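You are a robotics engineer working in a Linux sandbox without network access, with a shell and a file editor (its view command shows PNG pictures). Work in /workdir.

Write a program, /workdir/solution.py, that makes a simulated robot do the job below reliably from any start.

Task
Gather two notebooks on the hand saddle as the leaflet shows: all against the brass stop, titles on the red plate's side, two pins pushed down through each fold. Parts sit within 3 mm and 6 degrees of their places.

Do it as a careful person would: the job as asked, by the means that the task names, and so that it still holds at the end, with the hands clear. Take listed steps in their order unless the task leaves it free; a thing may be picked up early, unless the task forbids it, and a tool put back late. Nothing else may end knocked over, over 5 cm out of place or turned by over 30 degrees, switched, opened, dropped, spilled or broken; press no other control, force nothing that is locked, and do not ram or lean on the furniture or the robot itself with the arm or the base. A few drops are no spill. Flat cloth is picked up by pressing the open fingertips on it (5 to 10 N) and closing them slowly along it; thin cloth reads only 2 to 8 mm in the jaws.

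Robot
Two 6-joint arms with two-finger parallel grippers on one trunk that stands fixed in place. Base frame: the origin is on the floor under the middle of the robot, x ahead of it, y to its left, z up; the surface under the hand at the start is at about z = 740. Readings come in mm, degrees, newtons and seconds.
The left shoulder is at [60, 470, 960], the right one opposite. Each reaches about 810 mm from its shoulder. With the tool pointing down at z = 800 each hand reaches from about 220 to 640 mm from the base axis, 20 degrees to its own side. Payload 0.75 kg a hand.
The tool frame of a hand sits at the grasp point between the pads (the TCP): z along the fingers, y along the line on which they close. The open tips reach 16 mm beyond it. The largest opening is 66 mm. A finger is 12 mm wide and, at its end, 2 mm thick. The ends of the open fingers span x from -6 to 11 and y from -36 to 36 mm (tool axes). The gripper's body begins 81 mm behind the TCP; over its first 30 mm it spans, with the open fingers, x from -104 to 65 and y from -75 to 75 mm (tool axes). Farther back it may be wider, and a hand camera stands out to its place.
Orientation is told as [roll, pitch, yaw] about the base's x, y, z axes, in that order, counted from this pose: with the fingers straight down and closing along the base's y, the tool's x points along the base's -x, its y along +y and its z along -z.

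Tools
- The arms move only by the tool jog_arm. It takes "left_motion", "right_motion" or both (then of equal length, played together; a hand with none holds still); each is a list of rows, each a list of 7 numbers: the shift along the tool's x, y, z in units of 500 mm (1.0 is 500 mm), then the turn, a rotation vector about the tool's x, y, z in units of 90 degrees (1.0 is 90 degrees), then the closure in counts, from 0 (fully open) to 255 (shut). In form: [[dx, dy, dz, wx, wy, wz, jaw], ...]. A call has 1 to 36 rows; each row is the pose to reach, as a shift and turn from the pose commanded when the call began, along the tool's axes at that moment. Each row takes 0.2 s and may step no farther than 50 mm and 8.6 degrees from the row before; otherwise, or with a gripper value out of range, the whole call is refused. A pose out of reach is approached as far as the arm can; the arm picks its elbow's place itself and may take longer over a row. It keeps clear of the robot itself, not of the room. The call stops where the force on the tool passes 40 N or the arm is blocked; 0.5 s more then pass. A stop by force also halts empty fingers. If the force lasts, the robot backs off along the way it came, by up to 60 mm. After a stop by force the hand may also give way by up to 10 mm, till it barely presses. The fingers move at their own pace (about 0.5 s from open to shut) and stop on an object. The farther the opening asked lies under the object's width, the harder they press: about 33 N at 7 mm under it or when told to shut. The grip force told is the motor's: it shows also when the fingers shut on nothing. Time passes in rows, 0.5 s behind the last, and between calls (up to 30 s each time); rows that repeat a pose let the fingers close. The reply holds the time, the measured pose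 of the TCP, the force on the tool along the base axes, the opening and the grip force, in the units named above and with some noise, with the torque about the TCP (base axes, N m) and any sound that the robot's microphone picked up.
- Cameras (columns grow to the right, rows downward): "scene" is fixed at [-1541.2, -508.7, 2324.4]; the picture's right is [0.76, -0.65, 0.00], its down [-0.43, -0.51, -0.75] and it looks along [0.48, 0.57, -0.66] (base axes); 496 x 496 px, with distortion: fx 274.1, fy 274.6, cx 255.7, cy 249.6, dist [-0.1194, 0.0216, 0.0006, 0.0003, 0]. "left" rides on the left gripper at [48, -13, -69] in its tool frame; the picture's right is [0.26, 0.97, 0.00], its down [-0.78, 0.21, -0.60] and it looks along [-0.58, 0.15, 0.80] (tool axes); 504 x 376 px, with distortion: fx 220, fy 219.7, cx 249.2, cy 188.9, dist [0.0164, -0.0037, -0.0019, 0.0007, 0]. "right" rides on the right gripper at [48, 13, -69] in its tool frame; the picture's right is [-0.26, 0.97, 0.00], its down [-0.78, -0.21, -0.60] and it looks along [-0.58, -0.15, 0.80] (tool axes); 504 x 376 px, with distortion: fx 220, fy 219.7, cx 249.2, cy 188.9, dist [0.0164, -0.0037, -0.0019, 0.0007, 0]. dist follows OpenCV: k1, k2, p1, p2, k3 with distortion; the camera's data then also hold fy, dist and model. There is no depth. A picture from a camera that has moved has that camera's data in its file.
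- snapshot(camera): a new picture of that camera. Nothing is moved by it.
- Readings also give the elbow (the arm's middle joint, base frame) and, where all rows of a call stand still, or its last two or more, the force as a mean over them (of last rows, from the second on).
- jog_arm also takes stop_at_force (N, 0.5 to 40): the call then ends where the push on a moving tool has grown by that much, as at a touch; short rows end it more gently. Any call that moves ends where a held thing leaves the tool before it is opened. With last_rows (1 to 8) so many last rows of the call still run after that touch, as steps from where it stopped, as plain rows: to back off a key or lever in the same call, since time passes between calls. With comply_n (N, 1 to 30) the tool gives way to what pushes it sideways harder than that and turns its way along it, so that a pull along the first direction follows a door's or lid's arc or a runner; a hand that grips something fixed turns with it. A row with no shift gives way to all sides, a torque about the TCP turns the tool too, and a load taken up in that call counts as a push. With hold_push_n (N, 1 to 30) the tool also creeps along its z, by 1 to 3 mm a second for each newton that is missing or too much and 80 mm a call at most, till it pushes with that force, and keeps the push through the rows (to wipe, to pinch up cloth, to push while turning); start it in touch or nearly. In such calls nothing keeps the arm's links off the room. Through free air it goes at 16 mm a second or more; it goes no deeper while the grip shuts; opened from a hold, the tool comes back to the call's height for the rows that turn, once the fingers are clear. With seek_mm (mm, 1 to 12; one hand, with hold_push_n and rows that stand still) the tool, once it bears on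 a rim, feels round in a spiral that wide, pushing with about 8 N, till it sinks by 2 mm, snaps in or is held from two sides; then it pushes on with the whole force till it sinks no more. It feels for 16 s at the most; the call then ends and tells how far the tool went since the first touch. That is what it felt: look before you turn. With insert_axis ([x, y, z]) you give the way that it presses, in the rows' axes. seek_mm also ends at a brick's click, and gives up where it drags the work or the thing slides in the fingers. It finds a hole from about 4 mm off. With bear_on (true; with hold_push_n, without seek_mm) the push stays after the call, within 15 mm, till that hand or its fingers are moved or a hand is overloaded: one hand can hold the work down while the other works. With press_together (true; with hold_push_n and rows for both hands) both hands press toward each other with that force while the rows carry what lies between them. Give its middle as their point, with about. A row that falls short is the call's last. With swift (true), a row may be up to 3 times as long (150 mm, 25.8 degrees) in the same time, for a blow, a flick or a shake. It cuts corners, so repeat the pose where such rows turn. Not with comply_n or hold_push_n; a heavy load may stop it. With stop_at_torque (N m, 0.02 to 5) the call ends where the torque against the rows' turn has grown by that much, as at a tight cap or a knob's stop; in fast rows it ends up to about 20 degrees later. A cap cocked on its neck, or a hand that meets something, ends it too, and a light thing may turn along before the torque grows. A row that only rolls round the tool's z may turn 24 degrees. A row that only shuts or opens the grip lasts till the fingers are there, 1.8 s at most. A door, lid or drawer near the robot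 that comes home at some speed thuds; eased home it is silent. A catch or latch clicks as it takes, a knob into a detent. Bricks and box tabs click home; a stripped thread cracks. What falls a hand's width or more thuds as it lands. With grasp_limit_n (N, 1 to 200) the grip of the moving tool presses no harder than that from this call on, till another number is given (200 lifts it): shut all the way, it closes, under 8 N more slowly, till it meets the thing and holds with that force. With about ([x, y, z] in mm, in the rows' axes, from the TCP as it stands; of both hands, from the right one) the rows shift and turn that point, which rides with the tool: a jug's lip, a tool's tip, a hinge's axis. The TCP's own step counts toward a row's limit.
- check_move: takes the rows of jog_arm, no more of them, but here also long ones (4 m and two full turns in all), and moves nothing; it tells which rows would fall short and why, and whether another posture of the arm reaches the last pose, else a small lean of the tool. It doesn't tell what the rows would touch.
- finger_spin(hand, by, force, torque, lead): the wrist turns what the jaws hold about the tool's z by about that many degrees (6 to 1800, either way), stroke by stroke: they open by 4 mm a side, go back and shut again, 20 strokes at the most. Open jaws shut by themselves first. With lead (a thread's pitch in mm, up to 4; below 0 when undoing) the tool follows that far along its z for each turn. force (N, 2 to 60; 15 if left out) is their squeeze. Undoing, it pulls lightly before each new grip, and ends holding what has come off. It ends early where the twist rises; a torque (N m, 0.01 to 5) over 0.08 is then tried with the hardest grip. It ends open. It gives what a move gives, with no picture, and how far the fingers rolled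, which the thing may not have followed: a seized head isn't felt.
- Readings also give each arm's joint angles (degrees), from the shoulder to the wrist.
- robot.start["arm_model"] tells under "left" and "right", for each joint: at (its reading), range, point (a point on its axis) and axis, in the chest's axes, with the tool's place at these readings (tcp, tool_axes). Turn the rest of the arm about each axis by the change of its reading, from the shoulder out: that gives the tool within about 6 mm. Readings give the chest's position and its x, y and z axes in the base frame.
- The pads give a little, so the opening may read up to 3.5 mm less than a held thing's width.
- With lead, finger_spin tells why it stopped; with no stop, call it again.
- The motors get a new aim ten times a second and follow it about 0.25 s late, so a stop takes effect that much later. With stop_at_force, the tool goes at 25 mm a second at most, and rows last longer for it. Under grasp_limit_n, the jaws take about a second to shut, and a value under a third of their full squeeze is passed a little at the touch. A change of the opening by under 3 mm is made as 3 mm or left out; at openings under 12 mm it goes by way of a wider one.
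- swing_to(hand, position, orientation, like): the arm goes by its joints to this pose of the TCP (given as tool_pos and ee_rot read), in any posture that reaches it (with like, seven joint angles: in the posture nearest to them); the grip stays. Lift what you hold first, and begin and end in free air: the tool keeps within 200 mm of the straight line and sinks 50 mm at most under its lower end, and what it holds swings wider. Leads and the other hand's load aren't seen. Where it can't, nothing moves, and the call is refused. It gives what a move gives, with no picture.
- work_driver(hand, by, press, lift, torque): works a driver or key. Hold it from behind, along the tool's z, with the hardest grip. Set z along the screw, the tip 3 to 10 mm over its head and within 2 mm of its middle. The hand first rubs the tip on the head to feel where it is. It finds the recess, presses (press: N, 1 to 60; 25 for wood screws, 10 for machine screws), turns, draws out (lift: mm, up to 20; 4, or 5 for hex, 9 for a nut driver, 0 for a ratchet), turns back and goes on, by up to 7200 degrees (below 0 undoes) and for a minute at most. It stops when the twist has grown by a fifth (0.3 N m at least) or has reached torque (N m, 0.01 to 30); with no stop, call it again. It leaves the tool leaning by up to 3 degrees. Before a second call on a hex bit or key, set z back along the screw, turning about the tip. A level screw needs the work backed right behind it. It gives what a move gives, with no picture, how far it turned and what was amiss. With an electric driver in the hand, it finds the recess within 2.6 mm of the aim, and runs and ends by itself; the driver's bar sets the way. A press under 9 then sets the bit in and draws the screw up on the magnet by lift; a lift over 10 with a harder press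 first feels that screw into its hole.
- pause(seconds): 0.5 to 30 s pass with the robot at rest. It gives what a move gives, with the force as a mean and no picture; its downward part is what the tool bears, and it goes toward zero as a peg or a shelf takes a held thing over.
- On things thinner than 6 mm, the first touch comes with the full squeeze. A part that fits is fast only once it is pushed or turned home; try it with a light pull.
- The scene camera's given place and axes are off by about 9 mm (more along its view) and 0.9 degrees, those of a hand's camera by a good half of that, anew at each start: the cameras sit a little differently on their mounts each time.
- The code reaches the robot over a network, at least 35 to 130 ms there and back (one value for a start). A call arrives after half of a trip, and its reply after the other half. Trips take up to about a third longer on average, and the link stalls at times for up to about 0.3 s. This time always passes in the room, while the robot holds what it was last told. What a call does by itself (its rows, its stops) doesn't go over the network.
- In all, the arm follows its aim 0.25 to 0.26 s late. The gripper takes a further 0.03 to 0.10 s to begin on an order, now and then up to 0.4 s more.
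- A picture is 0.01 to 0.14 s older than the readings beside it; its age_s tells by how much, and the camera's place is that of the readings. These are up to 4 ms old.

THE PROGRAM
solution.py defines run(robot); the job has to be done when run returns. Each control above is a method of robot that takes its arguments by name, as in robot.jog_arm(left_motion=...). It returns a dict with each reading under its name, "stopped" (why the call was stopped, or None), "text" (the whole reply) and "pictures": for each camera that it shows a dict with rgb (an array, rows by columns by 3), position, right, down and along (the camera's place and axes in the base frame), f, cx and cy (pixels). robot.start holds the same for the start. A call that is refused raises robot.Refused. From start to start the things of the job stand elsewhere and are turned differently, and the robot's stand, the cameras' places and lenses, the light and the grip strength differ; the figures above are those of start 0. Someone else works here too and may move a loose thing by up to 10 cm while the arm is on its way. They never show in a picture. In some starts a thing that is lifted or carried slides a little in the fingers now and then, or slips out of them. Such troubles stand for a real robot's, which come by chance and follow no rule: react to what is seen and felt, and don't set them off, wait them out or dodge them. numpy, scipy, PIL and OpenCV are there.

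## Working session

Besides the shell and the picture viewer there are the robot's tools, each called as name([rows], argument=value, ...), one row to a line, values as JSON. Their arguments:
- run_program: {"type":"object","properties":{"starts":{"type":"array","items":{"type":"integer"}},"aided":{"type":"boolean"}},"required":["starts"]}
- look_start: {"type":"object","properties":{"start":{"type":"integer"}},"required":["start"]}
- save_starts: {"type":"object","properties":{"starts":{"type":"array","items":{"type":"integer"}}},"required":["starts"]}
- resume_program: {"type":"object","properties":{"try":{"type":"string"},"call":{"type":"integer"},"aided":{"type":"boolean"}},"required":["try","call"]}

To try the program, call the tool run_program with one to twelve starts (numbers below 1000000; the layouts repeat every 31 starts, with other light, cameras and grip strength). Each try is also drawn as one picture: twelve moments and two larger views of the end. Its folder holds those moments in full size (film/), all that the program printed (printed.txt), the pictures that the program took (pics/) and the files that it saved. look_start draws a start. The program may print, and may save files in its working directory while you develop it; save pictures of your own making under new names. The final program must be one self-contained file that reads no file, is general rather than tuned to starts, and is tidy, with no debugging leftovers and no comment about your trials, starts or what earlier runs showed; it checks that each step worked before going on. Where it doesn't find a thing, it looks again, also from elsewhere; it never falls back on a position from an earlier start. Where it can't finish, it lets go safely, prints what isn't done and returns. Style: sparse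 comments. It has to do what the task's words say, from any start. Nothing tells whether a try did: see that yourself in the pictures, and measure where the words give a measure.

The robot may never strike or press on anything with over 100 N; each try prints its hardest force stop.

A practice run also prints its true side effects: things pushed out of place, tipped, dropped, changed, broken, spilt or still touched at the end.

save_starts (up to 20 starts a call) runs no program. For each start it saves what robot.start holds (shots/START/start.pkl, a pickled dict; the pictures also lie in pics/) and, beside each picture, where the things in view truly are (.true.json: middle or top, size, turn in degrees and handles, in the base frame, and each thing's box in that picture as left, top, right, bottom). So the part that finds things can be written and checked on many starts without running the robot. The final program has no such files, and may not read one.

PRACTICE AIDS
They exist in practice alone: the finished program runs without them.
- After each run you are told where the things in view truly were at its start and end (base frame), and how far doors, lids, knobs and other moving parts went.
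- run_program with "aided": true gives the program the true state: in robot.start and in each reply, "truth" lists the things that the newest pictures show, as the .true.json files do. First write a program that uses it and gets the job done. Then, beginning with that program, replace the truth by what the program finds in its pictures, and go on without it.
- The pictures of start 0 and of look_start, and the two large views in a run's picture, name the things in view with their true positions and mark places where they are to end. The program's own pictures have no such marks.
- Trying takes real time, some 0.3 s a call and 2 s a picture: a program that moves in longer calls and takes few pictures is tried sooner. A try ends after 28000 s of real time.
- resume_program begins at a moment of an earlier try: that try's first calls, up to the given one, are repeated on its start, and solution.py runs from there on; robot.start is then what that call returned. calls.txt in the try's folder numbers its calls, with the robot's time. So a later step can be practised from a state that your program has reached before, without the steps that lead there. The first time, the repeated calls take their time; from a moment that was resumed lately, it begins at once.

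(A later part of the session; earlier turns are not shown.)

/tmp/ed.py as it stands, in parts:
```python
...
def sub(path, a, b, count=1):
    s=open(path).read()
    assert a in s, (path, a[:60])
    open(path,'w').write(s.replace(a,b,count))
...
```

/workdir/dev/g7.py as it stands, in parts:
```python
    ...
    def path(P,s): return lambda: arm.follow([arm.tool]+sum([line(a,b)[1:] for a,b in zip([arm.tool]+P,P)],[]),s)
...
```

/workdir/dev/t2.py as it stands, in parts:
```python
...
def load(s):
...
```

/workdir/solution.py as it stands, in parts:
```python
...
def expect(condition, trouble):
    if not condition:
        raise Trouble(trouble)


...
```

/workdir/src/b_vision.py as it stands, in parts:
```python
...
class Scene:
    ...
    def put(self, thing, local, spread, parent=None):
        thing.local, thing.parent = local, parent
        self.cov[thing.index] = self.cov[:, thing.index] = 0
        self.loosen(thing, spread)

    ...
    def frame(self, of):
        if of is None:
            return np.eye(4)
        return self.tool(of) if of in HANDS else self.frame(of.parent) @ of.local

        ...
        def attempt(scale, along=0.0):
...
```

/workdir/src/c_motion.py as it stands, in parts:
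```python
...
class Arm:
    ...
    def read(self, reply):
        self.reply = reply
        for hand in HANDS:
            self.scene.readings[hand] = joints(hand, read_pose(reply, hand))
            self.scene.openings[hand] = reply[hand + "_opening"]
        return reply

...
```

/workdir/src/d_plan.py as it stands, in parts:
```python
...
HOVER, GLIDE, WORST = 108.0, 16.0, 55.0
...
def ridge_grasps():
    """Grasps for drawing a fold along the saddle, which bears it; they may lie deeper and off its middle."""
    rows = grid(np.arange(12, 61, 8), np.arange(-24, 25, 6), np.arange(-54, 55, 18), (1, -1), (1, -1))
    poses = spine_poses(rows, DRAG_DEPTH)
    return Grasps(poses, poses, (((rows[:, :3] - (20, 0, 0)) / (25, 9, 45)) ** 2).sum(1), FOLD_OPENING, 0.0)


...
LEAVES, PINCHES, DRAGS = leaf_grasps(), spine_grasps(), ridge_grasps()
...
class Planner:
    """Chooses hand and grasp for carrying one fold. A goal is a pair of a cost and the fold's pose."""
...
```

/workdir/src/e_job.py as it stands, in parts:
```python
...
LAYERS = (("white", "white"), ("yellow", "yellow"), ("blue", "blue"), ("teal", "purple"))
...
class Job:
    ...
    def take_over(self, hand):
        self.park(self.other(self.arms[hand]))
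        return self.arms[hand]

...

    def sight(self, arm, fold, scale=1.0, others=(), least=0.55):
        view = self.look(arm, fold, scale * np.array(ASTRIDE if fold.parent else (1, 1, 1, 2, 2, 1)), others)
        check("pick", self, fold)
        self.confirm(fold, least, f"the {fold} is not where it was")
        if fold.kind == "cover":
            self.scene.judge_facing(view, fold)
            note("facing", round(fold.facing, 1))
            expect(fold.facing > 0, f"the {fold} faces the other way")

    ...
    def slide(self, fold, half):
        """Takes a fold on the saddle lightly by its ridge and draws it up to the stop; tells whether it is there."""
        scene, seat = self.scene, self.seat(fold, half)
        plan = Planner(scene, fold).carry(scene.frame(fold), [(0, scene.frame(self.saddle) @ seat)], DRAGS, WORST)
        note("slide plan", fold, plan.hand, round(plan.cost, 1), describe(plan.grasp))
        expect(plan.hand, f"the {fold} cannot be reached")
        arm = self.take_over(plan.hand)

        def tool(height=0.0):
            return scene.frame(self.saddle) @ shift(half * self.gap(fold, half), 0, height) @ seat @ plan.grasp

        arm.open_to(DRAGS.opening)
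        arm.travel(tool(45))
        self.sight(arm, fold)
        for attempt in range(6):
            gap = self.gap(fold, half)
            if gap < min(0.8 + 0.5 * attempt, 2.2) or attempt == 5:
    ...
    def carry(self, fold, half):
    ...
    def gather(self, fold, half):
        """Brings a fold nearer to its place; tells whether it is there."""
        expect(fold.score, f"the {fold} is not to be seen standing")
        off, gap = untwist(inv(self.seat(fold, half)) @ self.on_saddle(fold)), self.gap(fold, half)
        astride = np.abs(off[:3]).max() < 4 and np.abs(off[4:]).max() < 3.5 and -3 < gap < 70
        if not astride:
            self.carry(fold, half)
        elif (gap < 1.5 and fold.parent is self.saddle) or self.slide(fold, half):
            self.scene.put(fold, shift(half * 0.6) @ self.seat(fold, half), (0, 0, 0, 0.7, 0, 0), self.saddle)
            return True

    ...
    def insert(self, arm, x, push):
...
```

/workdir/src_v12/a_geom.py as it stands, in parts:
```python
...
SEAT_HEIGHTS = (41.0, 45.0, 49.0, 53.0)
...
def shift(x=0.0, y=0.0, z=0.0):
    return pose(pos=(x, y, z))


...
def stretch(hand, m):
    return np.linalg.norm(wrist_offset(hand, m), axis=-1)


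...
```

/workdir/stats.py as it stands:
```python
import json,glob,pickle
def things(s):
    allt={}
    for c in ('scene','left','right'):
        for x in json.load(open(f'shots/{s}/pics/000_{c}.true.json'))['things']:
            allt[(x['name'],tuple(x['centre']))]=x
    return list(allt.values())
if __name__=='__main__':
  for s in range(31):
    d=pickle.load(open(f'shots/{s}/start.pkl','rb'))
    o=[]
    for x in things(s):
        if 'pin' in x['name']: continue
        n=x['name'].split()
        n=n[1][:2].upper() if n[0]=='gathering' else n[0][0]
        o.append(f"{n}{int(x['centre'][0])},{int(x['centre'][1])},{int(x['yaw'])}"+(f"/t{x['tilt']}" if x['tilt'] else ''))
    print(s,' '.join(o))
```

```bash
cd /workdir && grep -n "class Thing" -A32 src/b_vision.py
```

```text
169:class Thing:
170-    def __init__(self, kind, colour, local, parent, index):
171-        self.kind, self.colour, self.local, self.parent, self.index = kind, colour, local, parent, index
172-        self.shape = SHAPES[kind]
173-        self.tracked, self.facing, self.score, self.origin = kind != "pin", 0.0, 0.0, local
174-        self.support, self.samples = 0.0, 0
175-        self.block, self.stray = None, False
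176-
177-    def __repr__(self):
178-        return f"{self.colour} {self.kind}"
179-
180-
181-class Scene:
182-    """Kalman filter over the errors of both arms and the poses of all things."""
183-
184-    # joint zeros, sag under load, the shoulder's place, the tool's place, and a rest that changes with the posture
185-    ARM_SPREAD = np.r_[1.5, 1, 1, 2.5, 1.5, 2.5, 0.15, 0.3, 0.4, 0.3, 0.3, 0.3, 3, 3, 3, 0.3, 0.3, 0.3, 0.8, 0.8, 0.8,
186-                       0.15, 0.15, 0.15, 0.7, 0.7, 0.7]
187-
188-    def __init__(self, stock):
189-        n = len(self.ARM_SPREAD)
190-        self.index = {hand: np.arange(n) + k * n for k, hand in enumerate(HANDS)}
191-        self.things = [Thing(kind, colour, shift(x=-3000), None, 2 * n + 6 * k + np.arange(6))
192-                       for k, (kind, colour) in enumerate(stock)]
193-        self.readings, self.openings, self.seen_at, self.mounts, self.wood = {}, {}, {}, {}, {}
194-        self.reset()
195-
196-    def reset(self):
197-        self.errors = {hand: np.zeros(len(self.ARM_SPREAD)) for hand in HANDS}
198-        self.cov = np.diag(np.r_[self.ARM_SPREAD, self.ARM_SPREAD, np.zeros(6 * len(self.things))] ** 2)
199-
200-    def put(self, thing, local, spread, parent=None):
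201-        thing.local, thing.parent = local, parent
```

```bash
cd /workdir && cat > /tmp/e1.py <<'EOF'
import sys; sys.path.insert(0,'dev')
from ed import *
sub('src/b_vision.py', "        self.block, self.stray = None, False\n", "        self.block, self.stray, self.failures = None, False, []\n")
sub('src/e_job.py', '''        expect(plan.hand, f"the {fold} cannot be reached")
        arm = self.take_over(plan.hand)

        def tool(height=0.0):''', '''        arm = self.attempt(fold, plan)

        def tool(height=0.0):''')
sub('src/e_job.py', '''        expect(plan.hand, f"the {fold} cannot be reached")
        arm, self.plan = self.take_over(plan.hand), plan
''', '''        arm, self.plan = self.attempt(fold, plan), plan
''')
sub('src/e_job.py', '''    def sight(self, arm, fold,''', '''    def attempt(self, fold, plan):
        """The arm for a plan. Until the plan has worked, it counts against others like it."""
        expect(plan.hand, f"the {fold} cannot be reached")
        fold.failures.append((plan.hand, plan.grasp))
        return self.take_over(plan.hand)

    def sight(self, arm, fold,''')
sub('src/e_job.py', '''            self.carry(fold, half)
        elif''', '''            self.carry(fold, half)
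            fold.failures.pop()
        elif''')
EOF
python3 /tmp/e1.py && python3 dev/build.py && cp -r src src_v13 && python3 -m pyflakes solution.py 2>/dev/null | head; cat dev/pl.sh; ls dev; cat dev/build.py
```

```text
#!/bin/bash
cd /workdir; A=(); B=(); i=0; L=("$@"); [ $# = 0 ] && L=($(seq 0 30))
for s in "${L[@]}"; do if ((i++%2)); then B+=($s); else A+=($s); fi; done
OMP_NUM_THREADS=1 python3 dev/t2.py ${A[@]} > /tmp/a.txt & OMP_NUM_THREADS=1 python3 dev/t2.py ${B[@]} > /tmp/b.txt; wait; sort -n /tmp/a.txt /tmp/b.txt | sed -E 's/ [a-z][LR][0-4](\(r8\))?( |$)/ .\2/g; s/ [a-z][LR][0-4](\(r8\))?( |$)/ .\2/g'
ba0.py
ba1.py
base.py
boxcal.py
build.py
col.py
col2.py
dr.py
dump.py
e1.py
e10.py
e11.py
e12.py
e2.py
e3.py
e4.py
e5.py
e6.py
e7.py
e8.py
e9.py
ed.py
fb.py
fing.py
fing2.py
fit0.py
fr.py
g1.py
g10.py
g2.py
g3.py
g4.py
g5.py
g6.py
g7.py
g8.py
g9.py
h1.py
hv.py
im.py
k1.py
k2.py
mont.py
n.sh
ov0.py
p1.py
pl.sh
rp.py
s.py
s.sh
show.py
states.py
sv.py
sv2.py
sv3.py
t1.py
t2.py
t3.py
t4.py
t5.py
t6.py
t7.py
tail.py
top.py
x1.py
x2.py
x3.py
# python3 dev/build.py [log.pkl N] [extra.py]: dev build; python3 dev/build.py final: clean build
import sys,glob,re,os
def source(): return ''.join(open(f).read() for f in sorted(glob.glob('/workdir/src/*.py')))
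def dev(replay=None,extra=''): return source()+extra+open('/workdir/dev/tail.py').read()+f"REPLAY={replay!r}\n"
if __name__=='__main__':
    a=sys.argv[1:]
    if a==['final']: s=re.sub(r'(?m)^ *(note|check)\(.*\n','',source())
    else:
        extra=open(a.pop()).read() if a and a[-1].endswith('.py') else ''
        s=dev(None,extra+(f'RESUME={(os.path.abspath(a[0]),int(a[1]))!r}\n' if a else ''))
    open('/workdir/solution.py','w').write(s); compile(s,'s','exec')
```

```bash
cd /workdir && cat src/c_motion.py
```

```text
# ---------------------------------------------------------------- moving

def box_points(corners):
    low, high = corners.min(0), corners.max(0)
    points = grid(*[np.linspace(a, b, int(np.ceil((b - a) / 24)) + 1) for a, b in zip(low, high)])
    return points[((points == low) | (points == high)).any(1)]


BODY = np.concatenate([box_points(box) for box in BODY_BOXES])
HAND_HULLS = [hull(box) for box in BODY_BOXES] + [hull(np.concatenate(finger_hulls(36)))]
FOREARM_HULL = hull(grid((-45, 45), (-45, 45), (-40, FOREARM)))
ASTRAY = np.array([9, 9, 9, 35, 35, 35])
PIN_AXIS = grid([0], [0], np.linspace(-PIN_LENGTH, 0, 5))
FOLD_RIM = np.concatenate([leaf_points(np.linspace(-70, 70, 8), (0, 43, 86)), leaf_points((-70, 70), (21, 65))])


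def finger_points(opening, count=9):
    pieces = finger_hulls(opening)
    blades = [piece[:4] + t * (piece[4:] - piece[:4]) for piece in pieces[::2] for t in np.linspace(0, 1, count)]
    return np.concatenate(blades + pieces[1::2])


def arm_points(hand, tool):
    """Points along the forearm's underside."""
    _, elbow, wrist, _ = links(hand, joints(hand, tool))
    return np.linspace(elbow[:3, 3], wrist[:3, 3], 8) - (0, 0, 40)


def arm_solids(hand, tool):
    return [(tool, h) for h in HAND_HULLS] + [(links(hand, joints(hand, tool))[1], FOREARM_HULL)]


class Obstacles:
    def __init__(self, solids):
        planes = [np.c_[h[:, :3] @ m[:3, :3].T, h[:, 3] - h[:, :3] @ m[:3, :3].T @ m[:3, 3]] for m, h in solids]
        self.starts = np.cumsum([0] + [len(p) for p in planes[:-1]])
        self.planes = np.concatenate(planes)

    def each(self, points):
        return np.maximum.reduceat(points @ self.planes[:, :3].T + self.planes[:, 3], self.starts, 1)

    def distance(self, points):
        """Least distance to any of the solids; those far from the points' middle are passed over."""
        middle = points.mean(0)
        rough = self.each(middle[None])[0]
        near = np.flatnonzero(rough < rough.min() + np.linalg.norm(points - middle, axis=1).max())
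        ends = np.r_[self.starts[1:], len(self.planes)]
        return min((self.planes[a:b, :3] @ points.T + self.planes[a:b, 3:]).max(0).min()
                   for a, b in zip(self.starts[near], ends[near]))


def drawn_in(hand, path):
    """The poses, shifted toward the shoulder as far as the arm's reach and its wrist demand."""
    path = np.array(path)
    for _ in range(60):
        far = (stretch(hand, path) > REACH + 2.5) | (joints(hand, path)[:, 4] > JOINT_HIGH[4] - 7)
        far[[0, -1]] = False
        if not far.any():
            break
        path[far, :3, 3] -= 3 * unit(wrist_offset(hand, path[far]) * (1, 1, 0))
    return path


def arc(hand, start, goal, bulge, long_way):
    """Poses on a bowed arc about the shoulder, with the tool turning about the vertical."""
    centre = shoulder(hand) * (1, 1, 0)
    a, b = (np.array([np.hypot(*p[:2]), np.arctan2(p[1], p[0]), p[2]]) for p in (start[:3, 3] - centre, goal[:3, 3] - centre))
    change = goal[:3, :3] @ start[:3, :3].T
    yaw = np.degrees(np.arctan2(change[1, 0] - change[0, 1], change[0, 0] + change[1, 1]))
    yaw -= np.copysign(360, yaw) * long_way
    rest = Rotation.from_matrix(turn(2, -yaw)[:3, :3] @ change).as_rotvec()
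    length = np.linalg.norm(goal[:3, 3] - start[:3, 3]) + 2 * abs(bulge)
    t = np.linspace(0, 1, int(max(length / 15, abs(yaw) / 5, np.linalg.norm(rest) * 15)) + 2)[:, None]
    radius, angle, z = (a + t * (b - a) + np.sin(np.pi * t) * (bulge, 0, 0)).T
    path = np.tile(np.eye(4), (len(t), 1, 1))
    path[:, :3, :3] = (Rotation.from_euler("z", t * yaw, degrees=True) * Rotation.from_rotvec(t * rest)).as_matrix() @ start[:3, :3]
    path[:, :3, 3] = centre + np.c_[radius * np.cos(angle), radius * np.sin(angle), z]
    return list(path)


def by_joints(hand, start, goal):
    ends = joints(hand, drawn_in(hand, [start, start, goal, goal])[1:3])
    return [forward(hand, q) for q in np.linspace(*ends, int(np.abs(ends[1] - ends[0]).max() / 3) + 2)]


def passage(hand, start, goal, points, obstacles):
    """Poses that lead up, over and down to the goal, as low and as straight as is safe."""
    def room(m):
        return obstacles.distance(np.r_[apply(m, points), arm_points(hand, m)])

    goal = within_reach(hand, goal)
    least, lowest = np.minimum([room(start) - 2, room(goal) - 2], 8), max(min(start[2, 3], goal[2, 3]), 820)
    ways = [(rise / 40 + extra, lowest + rise, shape) for rise in np.arange(0, max(1101 - lowest, 1), 20)
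            for extra, shape in ((0, (0, 0)), (1, (-50, 0)), (1.5, (45, 0)), (2, (-110, 0)), (3, (0, 1)), (4, (-70, 1)), (12, None))]
    best = (np.inf, None)
    for cost, height, shape in sorted(ways, key=lambda way: way[0]):
        if cost >= best[0]:
            break
        ends = [raised(m, max(height - m[2, 3], 0)) for m in (start, goal)]
        over = arc(hand, *ends, *shape) if shape else by_joints(hand, *ends)
        legs = line(start, ends[0])[:-1], over, line(ends[1], goal)[1:]
        path = drawn_in(hand, sum(legs, []))
        q = joints(hand, path)
        cost += 40 * (np.abs(np.diff(q, axis=0)).max() > 25 or ((q < JOINT_LOW) | (q > JOINT_HIGH))[1:-1].any())
        wanted = np.repeat((least[0], 22, least[1]), [len(leg) for leg in legs])
        for k in np.argsort(np.arange(len(path)) % 5, kind="stable"):
            if cost < best[0]:
                cost += (max(wanted[k] - room(path[k]), 0) / 9) ** 2
        best = min(best, (cost, path), key=lambda way: way[0])
    note("passage", round(best[0], 1), best[1][:, 2, 3].max().round(), len(best[1])) if best[0] > 6 else 0
    return list(best[1])


def line(start, goal):
    step = untwist(inv(start) @ goal)
    count = int(max(np.linalg.norm(step[3:]) / 8, np.linalg.norm(step[:3]) / 3)) + 2
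    return [blend(start, goal, t) for t in np.linspace(0, 1, count)]


def raised(m, height):
    return shift(z=height) @ m


class Arm:
    """One arm. Its joints rest within a band of friction round their command, so commands lead by that much."""

    SAG = np.array([0, 0.16, 0.14, 0, 0.3, 0])
    BAND, BAND_LOAD = np.array([0.19, 0.1, 0.18, 0.18, 0.3, 0.18]), np.array([0, 0.11, 0.035, 0, 0, 0])

    def __init__(self, robot, scene, hand):
        self.robot, self.scene, self.hand = robot, scene, hand
        self.nominal_mount = inv(read_pose(robot.start, hand)) @ camera_pose(robot.start["pictures"][hand])
        self.command, self.bias, self.jaw, self.held, self.width = None, np.zeros(6), 0, None, 0.0
        self.read(robot.start)

    def read(self, reply):
        self.reply = reply
        for hand in HANDS:
            self.scene.readings[hand] = joints(hand, read_pose(reply, hand))
            self.scene.openings[hand] = reply[hand + "_opening"]
        return reply

    @property
    def q(self):
        return self.scene.readings[self.hand]

    @property
    def tool(self):
        return self.scene.tool(self.hand)

    @property
    def opening(self):
        return self.scene.openings[self.hand]

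    @property
    def holds(self):
        return self.jaw == 255 and self.opening >= self.width / 2 - 0.3

    @property
    def force(self):
        return np.array(self.reply[self.hand + "_wrist_force"])

    def friction(self, q):
        """Middle and half width of the band in which reading minus command lies."""
        load = gravity_load(self.hand, q)
        return self.SAG * load + self.bias, self.BAND + self.BAND_LOAD * np.abs(load)

    def snap(self):
        picture = self.robot.snapshot(camera=self.hand)["pictures"][self.hand]
        self.scene.readings[self.hand] = joints(self.hand, camera_pose(picture) @ inv(self.nominal_mount))
        view = View(self.hand, picture, dict(self.scene.readings), dict(self.scene.openings))
        if self.hand in self.scene.mounts:
            view.mask_fingers(self.scene.mounts[self.hand])
        return view

    def swing(self, m):
        angles = Rotation.from_matrix((m @ inv(DOWN))[:3, :3]).as_euler("xyz", degrees=True)
        q = joints(self.hand, m)
        self.read(self.robot.swing_to(hand=self.hand, position=m[:3, 3].tolist(), orientation=angles.tolist(),
                                      like=np.insert(q, 2, 0).tolist()))
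        self.command = q

    def settle(self):
        """Puts the command to where the arm is, so that it is known again and presses on nothing."""
        self.command = self.q - self.friction(self.q)[0]
        with suppress(self.robot.Refused):
            self.swing(forward(self.hand, self.command))

    def play(self, commands, **options):
        """Sends joint commands as rows; tells whether they all ran."""
        poses, commands = [forward(self.hand, self.command)], np.clip(commands, JOINT_LOW + 1, JOINT_HIGH - 1)
        for m in (forward(self.hand, q) for q in commands):
            last, step = poses[-1], untwist(inv(poses[-1]) @ m)
            count = int(max(np.linalg.norm(step[:3]) / 8, np.linalg.norm(step[3:]) / 46)) + 1
            poses += [blend(last, m, (k + 1) / count) for k in range(count)]
        for first in range(0, len(poses) - 1, 36):
            part = poses[first:first + 37]
            steps = [untwist(inv(part[0]) @ m) for m in part[1:]]
            rows = [(s[3:] / 500).tolist() + (s[:3] / 90).tolist() + [self.jaw] for s in steps]
            self.read(self.robot.jog_arm(**{self.hand + "_motion": rows}, **options))
            stopped = self.reply["stopped"] or ""
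            astray = np.abs(untwist(inv(forward(self.hand, self.q)) @ part[-1]) / ASTRAY).max() > 1
            if stopped or astray:
                note("ASTRAY", self.q, commands[-1]) if not stopped else 0
                self.width = np.inf if "left the tool" in stopped else self.width
                for thing in self.scene.things[:2] if "force" in stopped else ():
                    self.scene.loosen(thing, (0, 0, 0.7, 3, 3, 0))
                self.settle()
                return False
        self.command = commands[-1]
        return True

    def follow(self, path, speed=1.0, free=True, **options):
        """Moves through true tool poses; speed 1 is about 130 mm or 33 degrees a second."""
        track = np.array([self.q] + [self.scene.joints_for(self.hand, within_reach(self.hand, m)) for m in path[1:]])
        steps = [untwist(inv(a) @ b) for a, b in zip(path, path[1:])]
        run = np.r_[0, np.cumsum([max(np.linalg.norm(s[3:]) / 26, np.linalg.norm(s[:3]) / 6.5) + 1e-6 for s in steps])]
        count = int(run[-1] / speed) + 2
        ease = np.linspace(0, 1, count + 1)
        ease -= np.sin(2 * np.pi * ease) / (2 * np.pi) * min(0.6, 3 / count)
        track = np.array([np.interp(ease * run[-1], run, column) for column in track.T]).T
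        way, mark, commands = np.zeros(6), self.q.copy(), []
        middle, band = self.friction(self.q)
        lead = np.clip((self.command - self.q + middle) / band, -1, 1) * (np.ptp(track, axis=0) > 0.06)
        for q in track[1:]:
            moved = np.abs(q - mark) > 0.06
            way[moved] = lead[moved] = np.sign(q - mark)[moved]
            mark[moved] = q[moved]
            middle, band = self.friction(q)
            commands.append(q - middle + band * lead)
        before = self.q
        if not self.play(commands + commands[-1:], **options):
            return False
        miss = (self.q - track[-1]) * (free and stretch(self.hand, path[-1]) < 590)
        if np.abs(miss).max() > 1.2:
            note("resync", self.hand, miss)
            self.settle()
        else:
            self.bias += 0.25 * miss * ((np.abs(self.q - before) > 1) & (way != 0))
        return True

    def go(self, goal, speed=1.0, **options):
        return self.follow(line(self.tool, goal), speed, **options)

    def step(self, change, urge):
        """Turns the joints by small angles and leaves the command in the middle of their friction."""
        target = self.q + change
        middle, band = self.friction(target)
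        done = self.play([target - middle + (band + urge) * np.sign(change)] * 3 + [target - middle])
        self.bias += done * ((np.arange(6) != 1) | (change != 0)) * 0.2 * np.clip(self.q - target, -0.4, 0.4)
        return done

    def trim(self, goal, point=TIP, tolerance=(1.0, 1.0, 2.5), tries=4, axes=np.eye(3)):
        """Small joint steps that bring a point of the tool to its goal, within a tolerance along each of the axes."""
        scale = np.r_[1.6 / np.array(tolerance), np.full(3, 0.6), 0.4]

        def error(q):
            m = self.scene.tool(self.hand, q)
            return scale * np.r_[axes @ (apply(m, point) - apply(goal, point)),
                                 Rotation.from_matrix(m[:3, :3] @ goal[:3, :3].T).as_rotvec(degrees=True),
                                 max(stretch(self.hand, forward(self.hand, q)) - STEADY_REACH - 2, 0)]

        urge = np.zeros(6)
        for _ in range(tries):
            before, wanted = self.q, -error(self.q)
            miss = wanted[:3] / scale[:3]
            if np.linalg.norm(miss[:2] / tolerance[:2]) < 1 and abs(miss[2]) < tolerance[2]:
                break
            jac = np.array([error(self.q + d * 0.01) + wanted for d in np.eye(6)]).T * 100
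            used = np.array([1, abs(miss[2]) > max(3.3, tolerance[2]), 1, 1, 1, 1], float)
            for _ in range(2):
                change = used * np.linalg.solve((jac * used).T @ (jac * used) + np.eye(6), (jac * used).T @ wanted)
                used *= np.abs(change) > 0.04
            if not self.step(change * used, urge):
                break
            stuck = (self.q - before)[1] * np.sign(change[1]) < 0.4 * abs(change[1])
            urge[1] = (urge[1] + 0.15) * (stuck and used[1])

    def sink_axes(self, place):
        """Rows of axes at a place; turning the shoulder alone moves a point there along the third."""
        out = unit(place - shoulder(self.hand))
        across = unit(np.cross((0, 0, 1), out))
        return np.array([out, across, np.cross(out, across)])

    def sink(self, depth):
        """Lowers the tool by the shoulder alone, the steadiest way to go straight down at the shoulder's height."""
        lever = np.linalg.norm((self.tool[:3, 3] - shoulder(self.hand))[:2])
        middle, band = self.friction(self.q)
        command = self.q - middle
        command[1] += band[1] + np.degrees(depth / lever)
        return self.play([command] * 2)

    def open_to(self, opening):
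        """Sets the opening for the next move."""
        self.jaw = int(round(255 * (1 - opening / OPEN)))

    def grip(self, opening, force=None):
        self.open_to(opening)
        self.play([self.command] * (7 if force else 3), **({"grasp_limit_n": force} if force else {}))

    def points(self):
        """The hand and what it holds, in the tool's frame."""
        parts = [BODY, finger_points(self.opening)]
        if self.held:
            parts.append(apply(self.held.local, PIN_AXIS if self.held.kind == "pin" else FOLD_RIM))
        return np.concatenate(parts)

    def travel(self, goal, speed=1.0):
        other = HANDS[self.hand == "left"]
        obstacles = Obstacles(self.scene.solids([self.held]) + arm_solids(other, self.scene.tool(other)))
        expect(self.follow(passage(self.hand, self.tool, goal, self.points(), obstacles), speed),
               f"the {self.hand} arm was stopped on its way")
```

```bash
cd /workdir && cat dev/t2.py; cat dev/base.py; cat dev/t7.py
```

```text
# planner on true layouts
import sys,time; sys.path[:0]=['.','dev']
import build; exec(build.dev())
from stats import things as truth
def load(s):
    sc=Scene(STOCK); th=list(truth(s))
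    for t in sc.things:
        x=[x for x in th if x['name'].endswith(t.kind) and (t.kind in('board','saddle') or t.colour in x['name'])]
        if not x: continue
        x=x[0]; th.remove(x)
        t.local=standing(*x['centre'][:2],x['yaw'],812 if t.kind=='pin' else 752)
        if t.kind=='pin': t.block=t.local
        if t.kind in FOLDS and x['tilt']>5:
            B=sc.things[0].local; c=shift(*x['centre'])@turn(2,x['yaw']); foot=grid((-70,70),(-32,32),[0])
            def err(m):
                p=apply(m,foot); on=(np.abs(apply(inv(B),p)[:,:2])<(420,160)).all(1); return np.abs(p[:,2]-np.where(on,752,740)).sum()
            t.local=min([c@turn(2,a)@turn(0,x['tilt'])@turn(2,-a)@shift(z=-43) for a in range(0,360,10)],key=err)
    job=Job.__new__(Job); job.scene=sc; job.saddle=sc.things[1]; job.stacks={-1:[],1:[]}
    return sc,job
def note(*a): pass
def transit(sc,fold,p,direct):
    if not direct and p.grasps is PINCHES and Planner(sc,fold).glide(sc.frame(fold),p): return 'g'
    start=raised(sc.frame(fold)@p.grasp,48); goal=raised(p.tool,752+47+HOVER-p.goal[2,3] if direct else 30)
    pts=np.concatenate([BODY,finger_points(2),apply(inv(p.goal)@p.tool,[(0,0,0)])*0,apply(inv(p.tool)@p.goal,FOLD_RIM)])
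    other=HANDS[p.hand=='left']; ob=Obstacles(sc.solids([fold])+arm_solids(other,parking(other)))
    path=np.array(passage(p.hand,start,goal,pts,ob)); F=path@inv(p.tool)@p.goal
    tilt=np.degrees(np.arccos(min(F[:,2,2].min(),1))); h=F[:,2,3].max()-752; room=min(ob.distance(apply(m,pts)) for m in path)
    return (f"[t{tilt:.0f}]" if tilt>12 else '')+(f"[h{h:.0f}]" if h>190 else '')+(f"[r{room:.0f}]" if room<4 else '')+(f"[n{len(path)}]" if len(path)>75 else '')
if __name__=='__main__':
  for s in map(int,sys.argv[1:]) if sys.argv[1:] else range(31):
    t0=time.time(); sc,job=load(s); o=[]; S=sc.frame(job.saddle)
    for layer,colours in enumerate(LAYERS):
        lh=1 if S[1,0]>0 else -1
        for half in (lh,-lh)[::1 if layer%2 else -1]:
            folds=sorted([t for t in sc.things if t.colour==colours[half>0] and t.parent is None],key=lambda t:-t.local[1,3]*half*lh)
            if len(folds)==2 and job.effort(folds,half)>22: folds=min(folds,folds[::-1],key=lambda order:job.effort(order,half))
            fold=folds[0]; txt=fold.colour[0]
            for _ in range(4):
                p,direct=job.route(fold,half)
                if not p.hand: txt+='FAIL'; break
                txt+=f"{p.hand[0].upper()}{'' if p.grasps is LEAVES else '*'}{p.cost:.0f}"+transit(sc,fold,p,direct)
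                st=max(stretch(p.hand,sc.frame(fold)@p.grasp),stretch(p.hand,p.tool)); txt+=f"@{stretch(p.hand,sc.frame(fold)@p.grasp)-500:.0f}/{stretch(p.hand,p.tool)-500:.0f}" if st>588 else ''
                if direct:
                    m=inv(S)@p.goal; gap=abs(m[0,3])-74; roll=np.degrees(np.arcsin(m[1,2]))
                    if abs(roll)>1: txt+=f"(r{abs(roll):.0f})"
                    if gap>10:
                        seat=S@shift(half*74,0,SEAT_HEIGHTS[layer]); q=Planner(sc,fold).carry(S@shift(half*gap)@inv(S)@seat,[(0,seat)],PUSHES,WORST); txt+=f"s{q.cost:.0f}" if q.cost>4 else ''
                    break
                txt+=f">{np.linalg.norm((p.goal-fold.local)[:3,3]):.0f}/{abs((heading(p.goal)-heading(fold.local)+180)%360-180):.0f}>"; fold.local=p.goal
            sc.put(fold,shift(half*74,0,SEAT_HEIGHTS[layer]),np.ones(6),job.saddle); o.append(txt); job.stacks[half].append(fold)
    print(s,' '.join(o),f"{time.time()-t0:.0f}s",flush=True)
import numpy as np, cv2, pickle
from scipy.spatial.transform import Rotation as Rot
R0=np.diag([-1.,1,-1])
def T(R=np.eye(3),p=(0,0,0)):
    M=np.eye(4); M[:3,:3]=R; M[:3,3]=p; return M
def rpy(r,p,y): return Rot.from_euler('xyz',[r,p,y],degrees=True).as_matrix()@R0
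def read(rep,h): return T(rpy(*rep[h+'_ee_rot']),rep[h+'_tool_pos'])
class Bot:
    def __init__(s,robot):
        s.r=robot; s.last=robot.start; s.jaw={'left':0,'right':0}; s.log=[]
        s.cmd={h:read(s.last,h) for h in s.jaw}
    def rows(s,h,goal,jaw,mm=30,deg=7,hold=0):
        D=np.linalg.inv(s.cmd[h])@goal
        w=Rot.from_matrix(D[:3,:3]).as_rotvec(degrees=True)
        n=max(1,int(np.ceil(max(np.linalg.norm(D[:3,3])/mm,np.linalg.norm(w)/deg))))
        r=[list(D[:3,3]*k/n/500)+list(w*k/n/90)+[jaw] for k in range(1,n+1)]
        return r+[r[-1]]*hold
    def go(s,h,goal,jaw=None,mm=30,deg=7,hold=0,show=None,**kw):
        if jaw is not None: s.jaw[h]=jaw
        rows=s.rows(h,goal,s.jaw[h],mm,deg,hold)
        s.last=s.r.jog_arm(**{h+'_motion':[[float(v) for v in r] for r in rows]},**kw)
        s.cmd[h]=goal.copy()
        if show: print(s.last['text'])
        m=read(s.last,h)
        if show is not None: print(h,'goal',goal[:3,3].round(1),'err',(m[:3,3]-goal[:3,3]).round(1),Rot.from_matrix(m[:3,:3]@goal[:3,:3].T).as_rotvec(degrees=True).round(1),'F',s.last[h+'_wrist_force'],'open',s.last[h+'_opening'],s.last[h+'_finger_force'],s.last['stopped'],list(s.last.get('pictures',{})))
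        s.log.append(('go',h,goal,s.last))
        return s.last
    def snap(s,h):
        rep=s.r.snapshot(camera=h); s.log.append(('snap',h,None,rep)); return rep
    def save(s): pickle.dump([('start',None,None,dict(s.r.start))]+[(a,b,c,dict(d)) for a,b,c,d in s.log],open('log.pkl','wb'))
def rx(a): c,s=np.cos(a),np.sin(a); return np.array([[1,0,0],[0,c,-s],[0,s,c]])
def ry(a): c,s=np.cos(a),np.sin(a); return np.array([[c,0,s],[0,1,0],[-s,0,c]])
def rz(a): c,s=np.cos(a),np.sin(a); return np.array([[c,-s,0],[s,c,0],[0,0,1]])
SG={'left':-1,'right':1}
def fk(h,q):
    g=SG[h]; a=np.radians(q)
    R=rz(g*a[0])@ry(a[1]); p=np.array([60,-470*g,960.])+R@[59.55,0,300]
    R=R@ry(a[2]); p=p+R@[0,0,300]
    R=R@rz(g*a[3])@ry(a[4])@rz(g*a[5])
    return T(R,p+R@[0,0,199.75])
def ik(h,M):
    g=SG[h]; w=M[:3,3]-M[:3,2]*199.75-[60,-470*g,960]
    a0=np.arctan2(w[1],w[0]); r=np.hypot(w[0],w[1]); d=np.linalg.norm(w); L=np.hypot(59.55,300); o=np.arctan2(59.55,300)
    e=np.arccos(np.clip((d*d-L*L-9e4)/(2*L*300),-1,1))
    a1=np.arctan2(r,w[2])-np.arctan2(300*np.sin(e),L+300*np.cos(e))-o; a2=e+o
    W=(rz(a0)@ry(a1+a2)).T@M[:3,:3]
    return np.degrees([g*a0,a1,a2,g*np.arctan2(W[1,2],W[0,2]),np.arccos(W[2,2]),g*np.arctan2(W[2,1],-W[2,0])])
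def torpy(R): return [float(v) for v in Rot.from_matrix(R@R0).as_euler('xyz',degrees=True)]
import sys; sys.path[:0]=['.','dev']
src=open('dev/t2.py').read().split("if __name__")[0]; exec(src)
for s in map(int,sys.argv[1:]):
    sc,job=load(s); S=sc.frame(job.saddle); o=[]
    for layer,colours in enumerate(LAYERS):
        for half in (-1,1):
            f=[t for t in sc.things if t.colour==colours[half>0] and t.parent is None][0]; sc.put(f,shift(half*74,0,SEAT_HEIGHTS[layer]),np.ones(6),job.saddle)
    pins=[t for t in sc.things if t.kind=='pin']
    for x in HOLES:
        c,hand,pin,row,take,push=plan_pin(sc,pins,S@shift(x,0,PIN_SEAT_Z))
        if not hand: o.append('FAIL'); continue
        o.append(f"{hand[0]}{c:.0f}/l{PIN_LEANS[row]}/{stretch(hand,take):.0f}/{stretch(hand,push):.0f}"); pins.remove(pin); sc.put(pin,shift(x,0,PIN_SEAT_Z),np.ones(6),job.saddle)
    print(s,*o,flush=True)
```

```bash
cd /workdir && sed -i 's/PUSHES/DRAGS/' dev/t2.py && cat > dev/t8.py <<'EOF'
import sys; sys.path[:0]=['.','dev']
src=open('dev/t2.py').read().split("if __name__")[0]; exec(src)
for s in map(int,sys.argv[1:]):
    sc,job=load(s); S=sc.frame(job.saddle); o=[]
    for layer,colours in enumerate(LAYERS):
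        for half in (-1,1):
            f=[t for t in sc.things if t.colour==colours[half>0] and t.parent is None][0]
            seat=shift(half*74,0,SEAT_HEIGHTS[layer])
            if layer in (0,3):
              for gap in (5,30,50):
                sc.put(f,shift(half*gap)@seat,np.ones(6),job.saddle)
                p=Planner(sc,f).carry(sc.frame(f),[(0,S@seat)],DRAGS,WORST)
                o.append('FAIL' if not p.hand else f"{p.hand[0]}{p.cost:.0f}"+(f"@{max(stretch(p.hand,p.tool),stretch(p.hand,sc.frame(f)@p.grasp)):.0f}" if p.cost>4 else ''))
              o.append('|')
            sc.put(f,seat,np.ones(6),job.saddle)
    print(s,*o,flush=True)
EOF
export OMP_NUM_THREADS=1 OPENBLAS_NUM_THREADS=1; (timeout 500 python3 dev/t8.py $(seq 0 2 30) > /tmp/a.txt & timeout 500 python3 dev/t8.py $(seq 1 2 29) > /tmp/b.txt; wait); sort -n /tmp/a.txt /tmp/b.txt
```

```text
0 l0 l0 l0 | r0 r0 r0 | l0 l0 l0 | r0 r0 r0 |
1 r2 r2 r2 | l0 l0 l0 | r2 r2 r2 | l0 l0 l0 |
2 l0 l0 l0 | r1 r1 r1 | l0 l0 l0 | r1 r1 r1 |
3 l0 l0 l0 | r0 r0 r0 | l0 l0 l0 | r0 r0 r0 |
4 l0 l0 l0 | r0 r0 r0 | l0 l0 l0 | r0 r0 r0 |
5 l4@585 l8@576 l22@597 | l0 l0 l0 | l3 l6@585 l10@581 | l0 l0 l0 |
6 l4@578 l4@578 l4@578 | r1 r1 r1 | l4@576 l4@580 l4@580 | r1 r1 r1 |
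7 l0 l0 l0 | r0 r0 r0 | l0 l0 l0 | r0 r0 r0 |
8 l0 l0 l0 | r1 r1 r1 | l0 l0 l0 | r1 r1 r1 |
9 l0 l0 l0 | r2 r2 r2 | l0 l0 l0 | r2 r2 r2 |
10 l0 l0 l0 | r0 r0 r0 | l0 l0 l0 | r0 r0 r0 |
11 r0 r0 r0 | l2 l2 l2 | r0 r0 r0 | l2 l2 l2 |
12 l0 l0 l0 | r0 r0 r0 | l0 l0 l0 | r0 r0 r0 |
13 r0 r0 r0 | l0 l0 l0 | r0 r0 r0 | l0 l0 l0 |
14 l4@578 l4@578 l4@578 | l11@588 l18@591 FAIL | l4@576 l4@580 l4@580 | l10@584 l13@586 r17@591 |
15 l2 l2 l2 | r0 r0 r0 | l2 l2 l2 | r0 r0 r0 |
16 l0 l0 l0 | r0 r0 r0 | l0 l0 l0 | r0 r0 r0 |
17 l0 l0 l0 | r5@583 r5@583 r5@583 | l0 l0 l0 | r5@584 r5@584 r5@584 |
18 l8@574 l11@590 FAIL | l0 l0 l0 | l6@575 l9@585 l20@592 | l0 l0 l0 |
19 r0 r0 r0 | l0 l0 l0 | l0 r0 r0 | l0 l0 l0 |
20 l0 l0 l0 | r0 r0 r0 | l0 l0 l0 | r0 r0 r0 |
21 l0 l0 l0 | r0 r0 r0 | l0 l0 l0 | r0 r0 r0 |
22 l0 l0 l0 | r0 r0 r0 | l0 l0 l0 | r0 r0 r0 |
23 l0 l0 l0 | r3 r3 r3 | l0 l0 l0 | r3 r3 r3 |
24 r0 r0 r0 | l2 l2 l2 | r0 r0 r0 | l2 l2 l2 |
25 l0 l0 l0 | r0 r0 r0 | l0 l0 l0 | r0 r0 r0 |
26 r0 r0 r0 | l2 l2 l2 | r0 r0 r0 | l2 l2 l2 |
27 l0 l0 l0 | r0 r0 r0 | l0 l0 l0 | r0 r0 r0 |
28 l0 l0 l0 | r0 r0 r0 | l0 l0 l0 | r0 r0 r0 |
29 l0 l0 l0 | r0 r0 r0 | l0 l0 l0 | r0 r0 r0 |
30 l0 l0 l0 | r0 r0 r0 | l0 l0 l0 | r0 r0 r0 |
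```

```bash
cd /workdir && sed -i 's/rows = grid(np.arange(12, 61, 8), np.arange(-24, 25, 6), np.arange(-54, 55, 18), (1, -1), (1, -1))/rows = grid(np.arange(12, 77, 8), np.arange(-30, 31, 6), np.arange(-60, 61, 15), (1, -1), (1, -1))/' src/d_plan.py && export OMP_NUM_THREADS=1 OPENBLAS_NUM_THREADS=1; (timeout 500 python3 dev/t8.py 5 14 6 0 > /tmp/a.txt & timeout 500 python3 dev/t8.py 17 18 23 > /tmp/b.txt; wait); sort -n /tmp/a.txt /tmp/b.txt; grep -n "REACH" src/a_geom.py
```

```text
0 l0 l0 l0 | r0 r0 r0 | l0 l0 l0 | r0 r0 r0 |
5 l5@585 l8@584 l26@598 | l0 l0 l0 | l3 l6@588 l8@582 | l0 l0 l0 |
6 l4@578 l4@578 l4@578 | r1 r1 r1 | l4@576 l4@580 l4@580 | r1 r1 r1 |
14 l4@578 l4@578 l4@578 | l11@584 l14@588 r14@590 | l4@576 l4@580 l4@580 | l10@586 l12@584 r14@587 |
17 l0 l0 l0 | r5@580 r5@580 r5@586 | l0 l0 l0 | r5@582 r5@582 r5@582 |
18 l7@582 r12@583 r12@583 | l0 l0 l0 | l6@583 l8@586 r12@585 | l0 l0 l0 |
23 l0 l0 l0 | r3 r3 r3 | l0 l0 l0 | r3 r3 r3 |
24:REACH, STEADY_REACH = 598.0, 587.0  # from shoulder to wrist; a straighter arm wanders
151:def within_reach(hand, m, limit=REACH + 2):
```

```bash
cd /workdir && python3 dev/build.py && rm -rf src_v13 && cp -r src src_v13
```

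```text
(no output)
```

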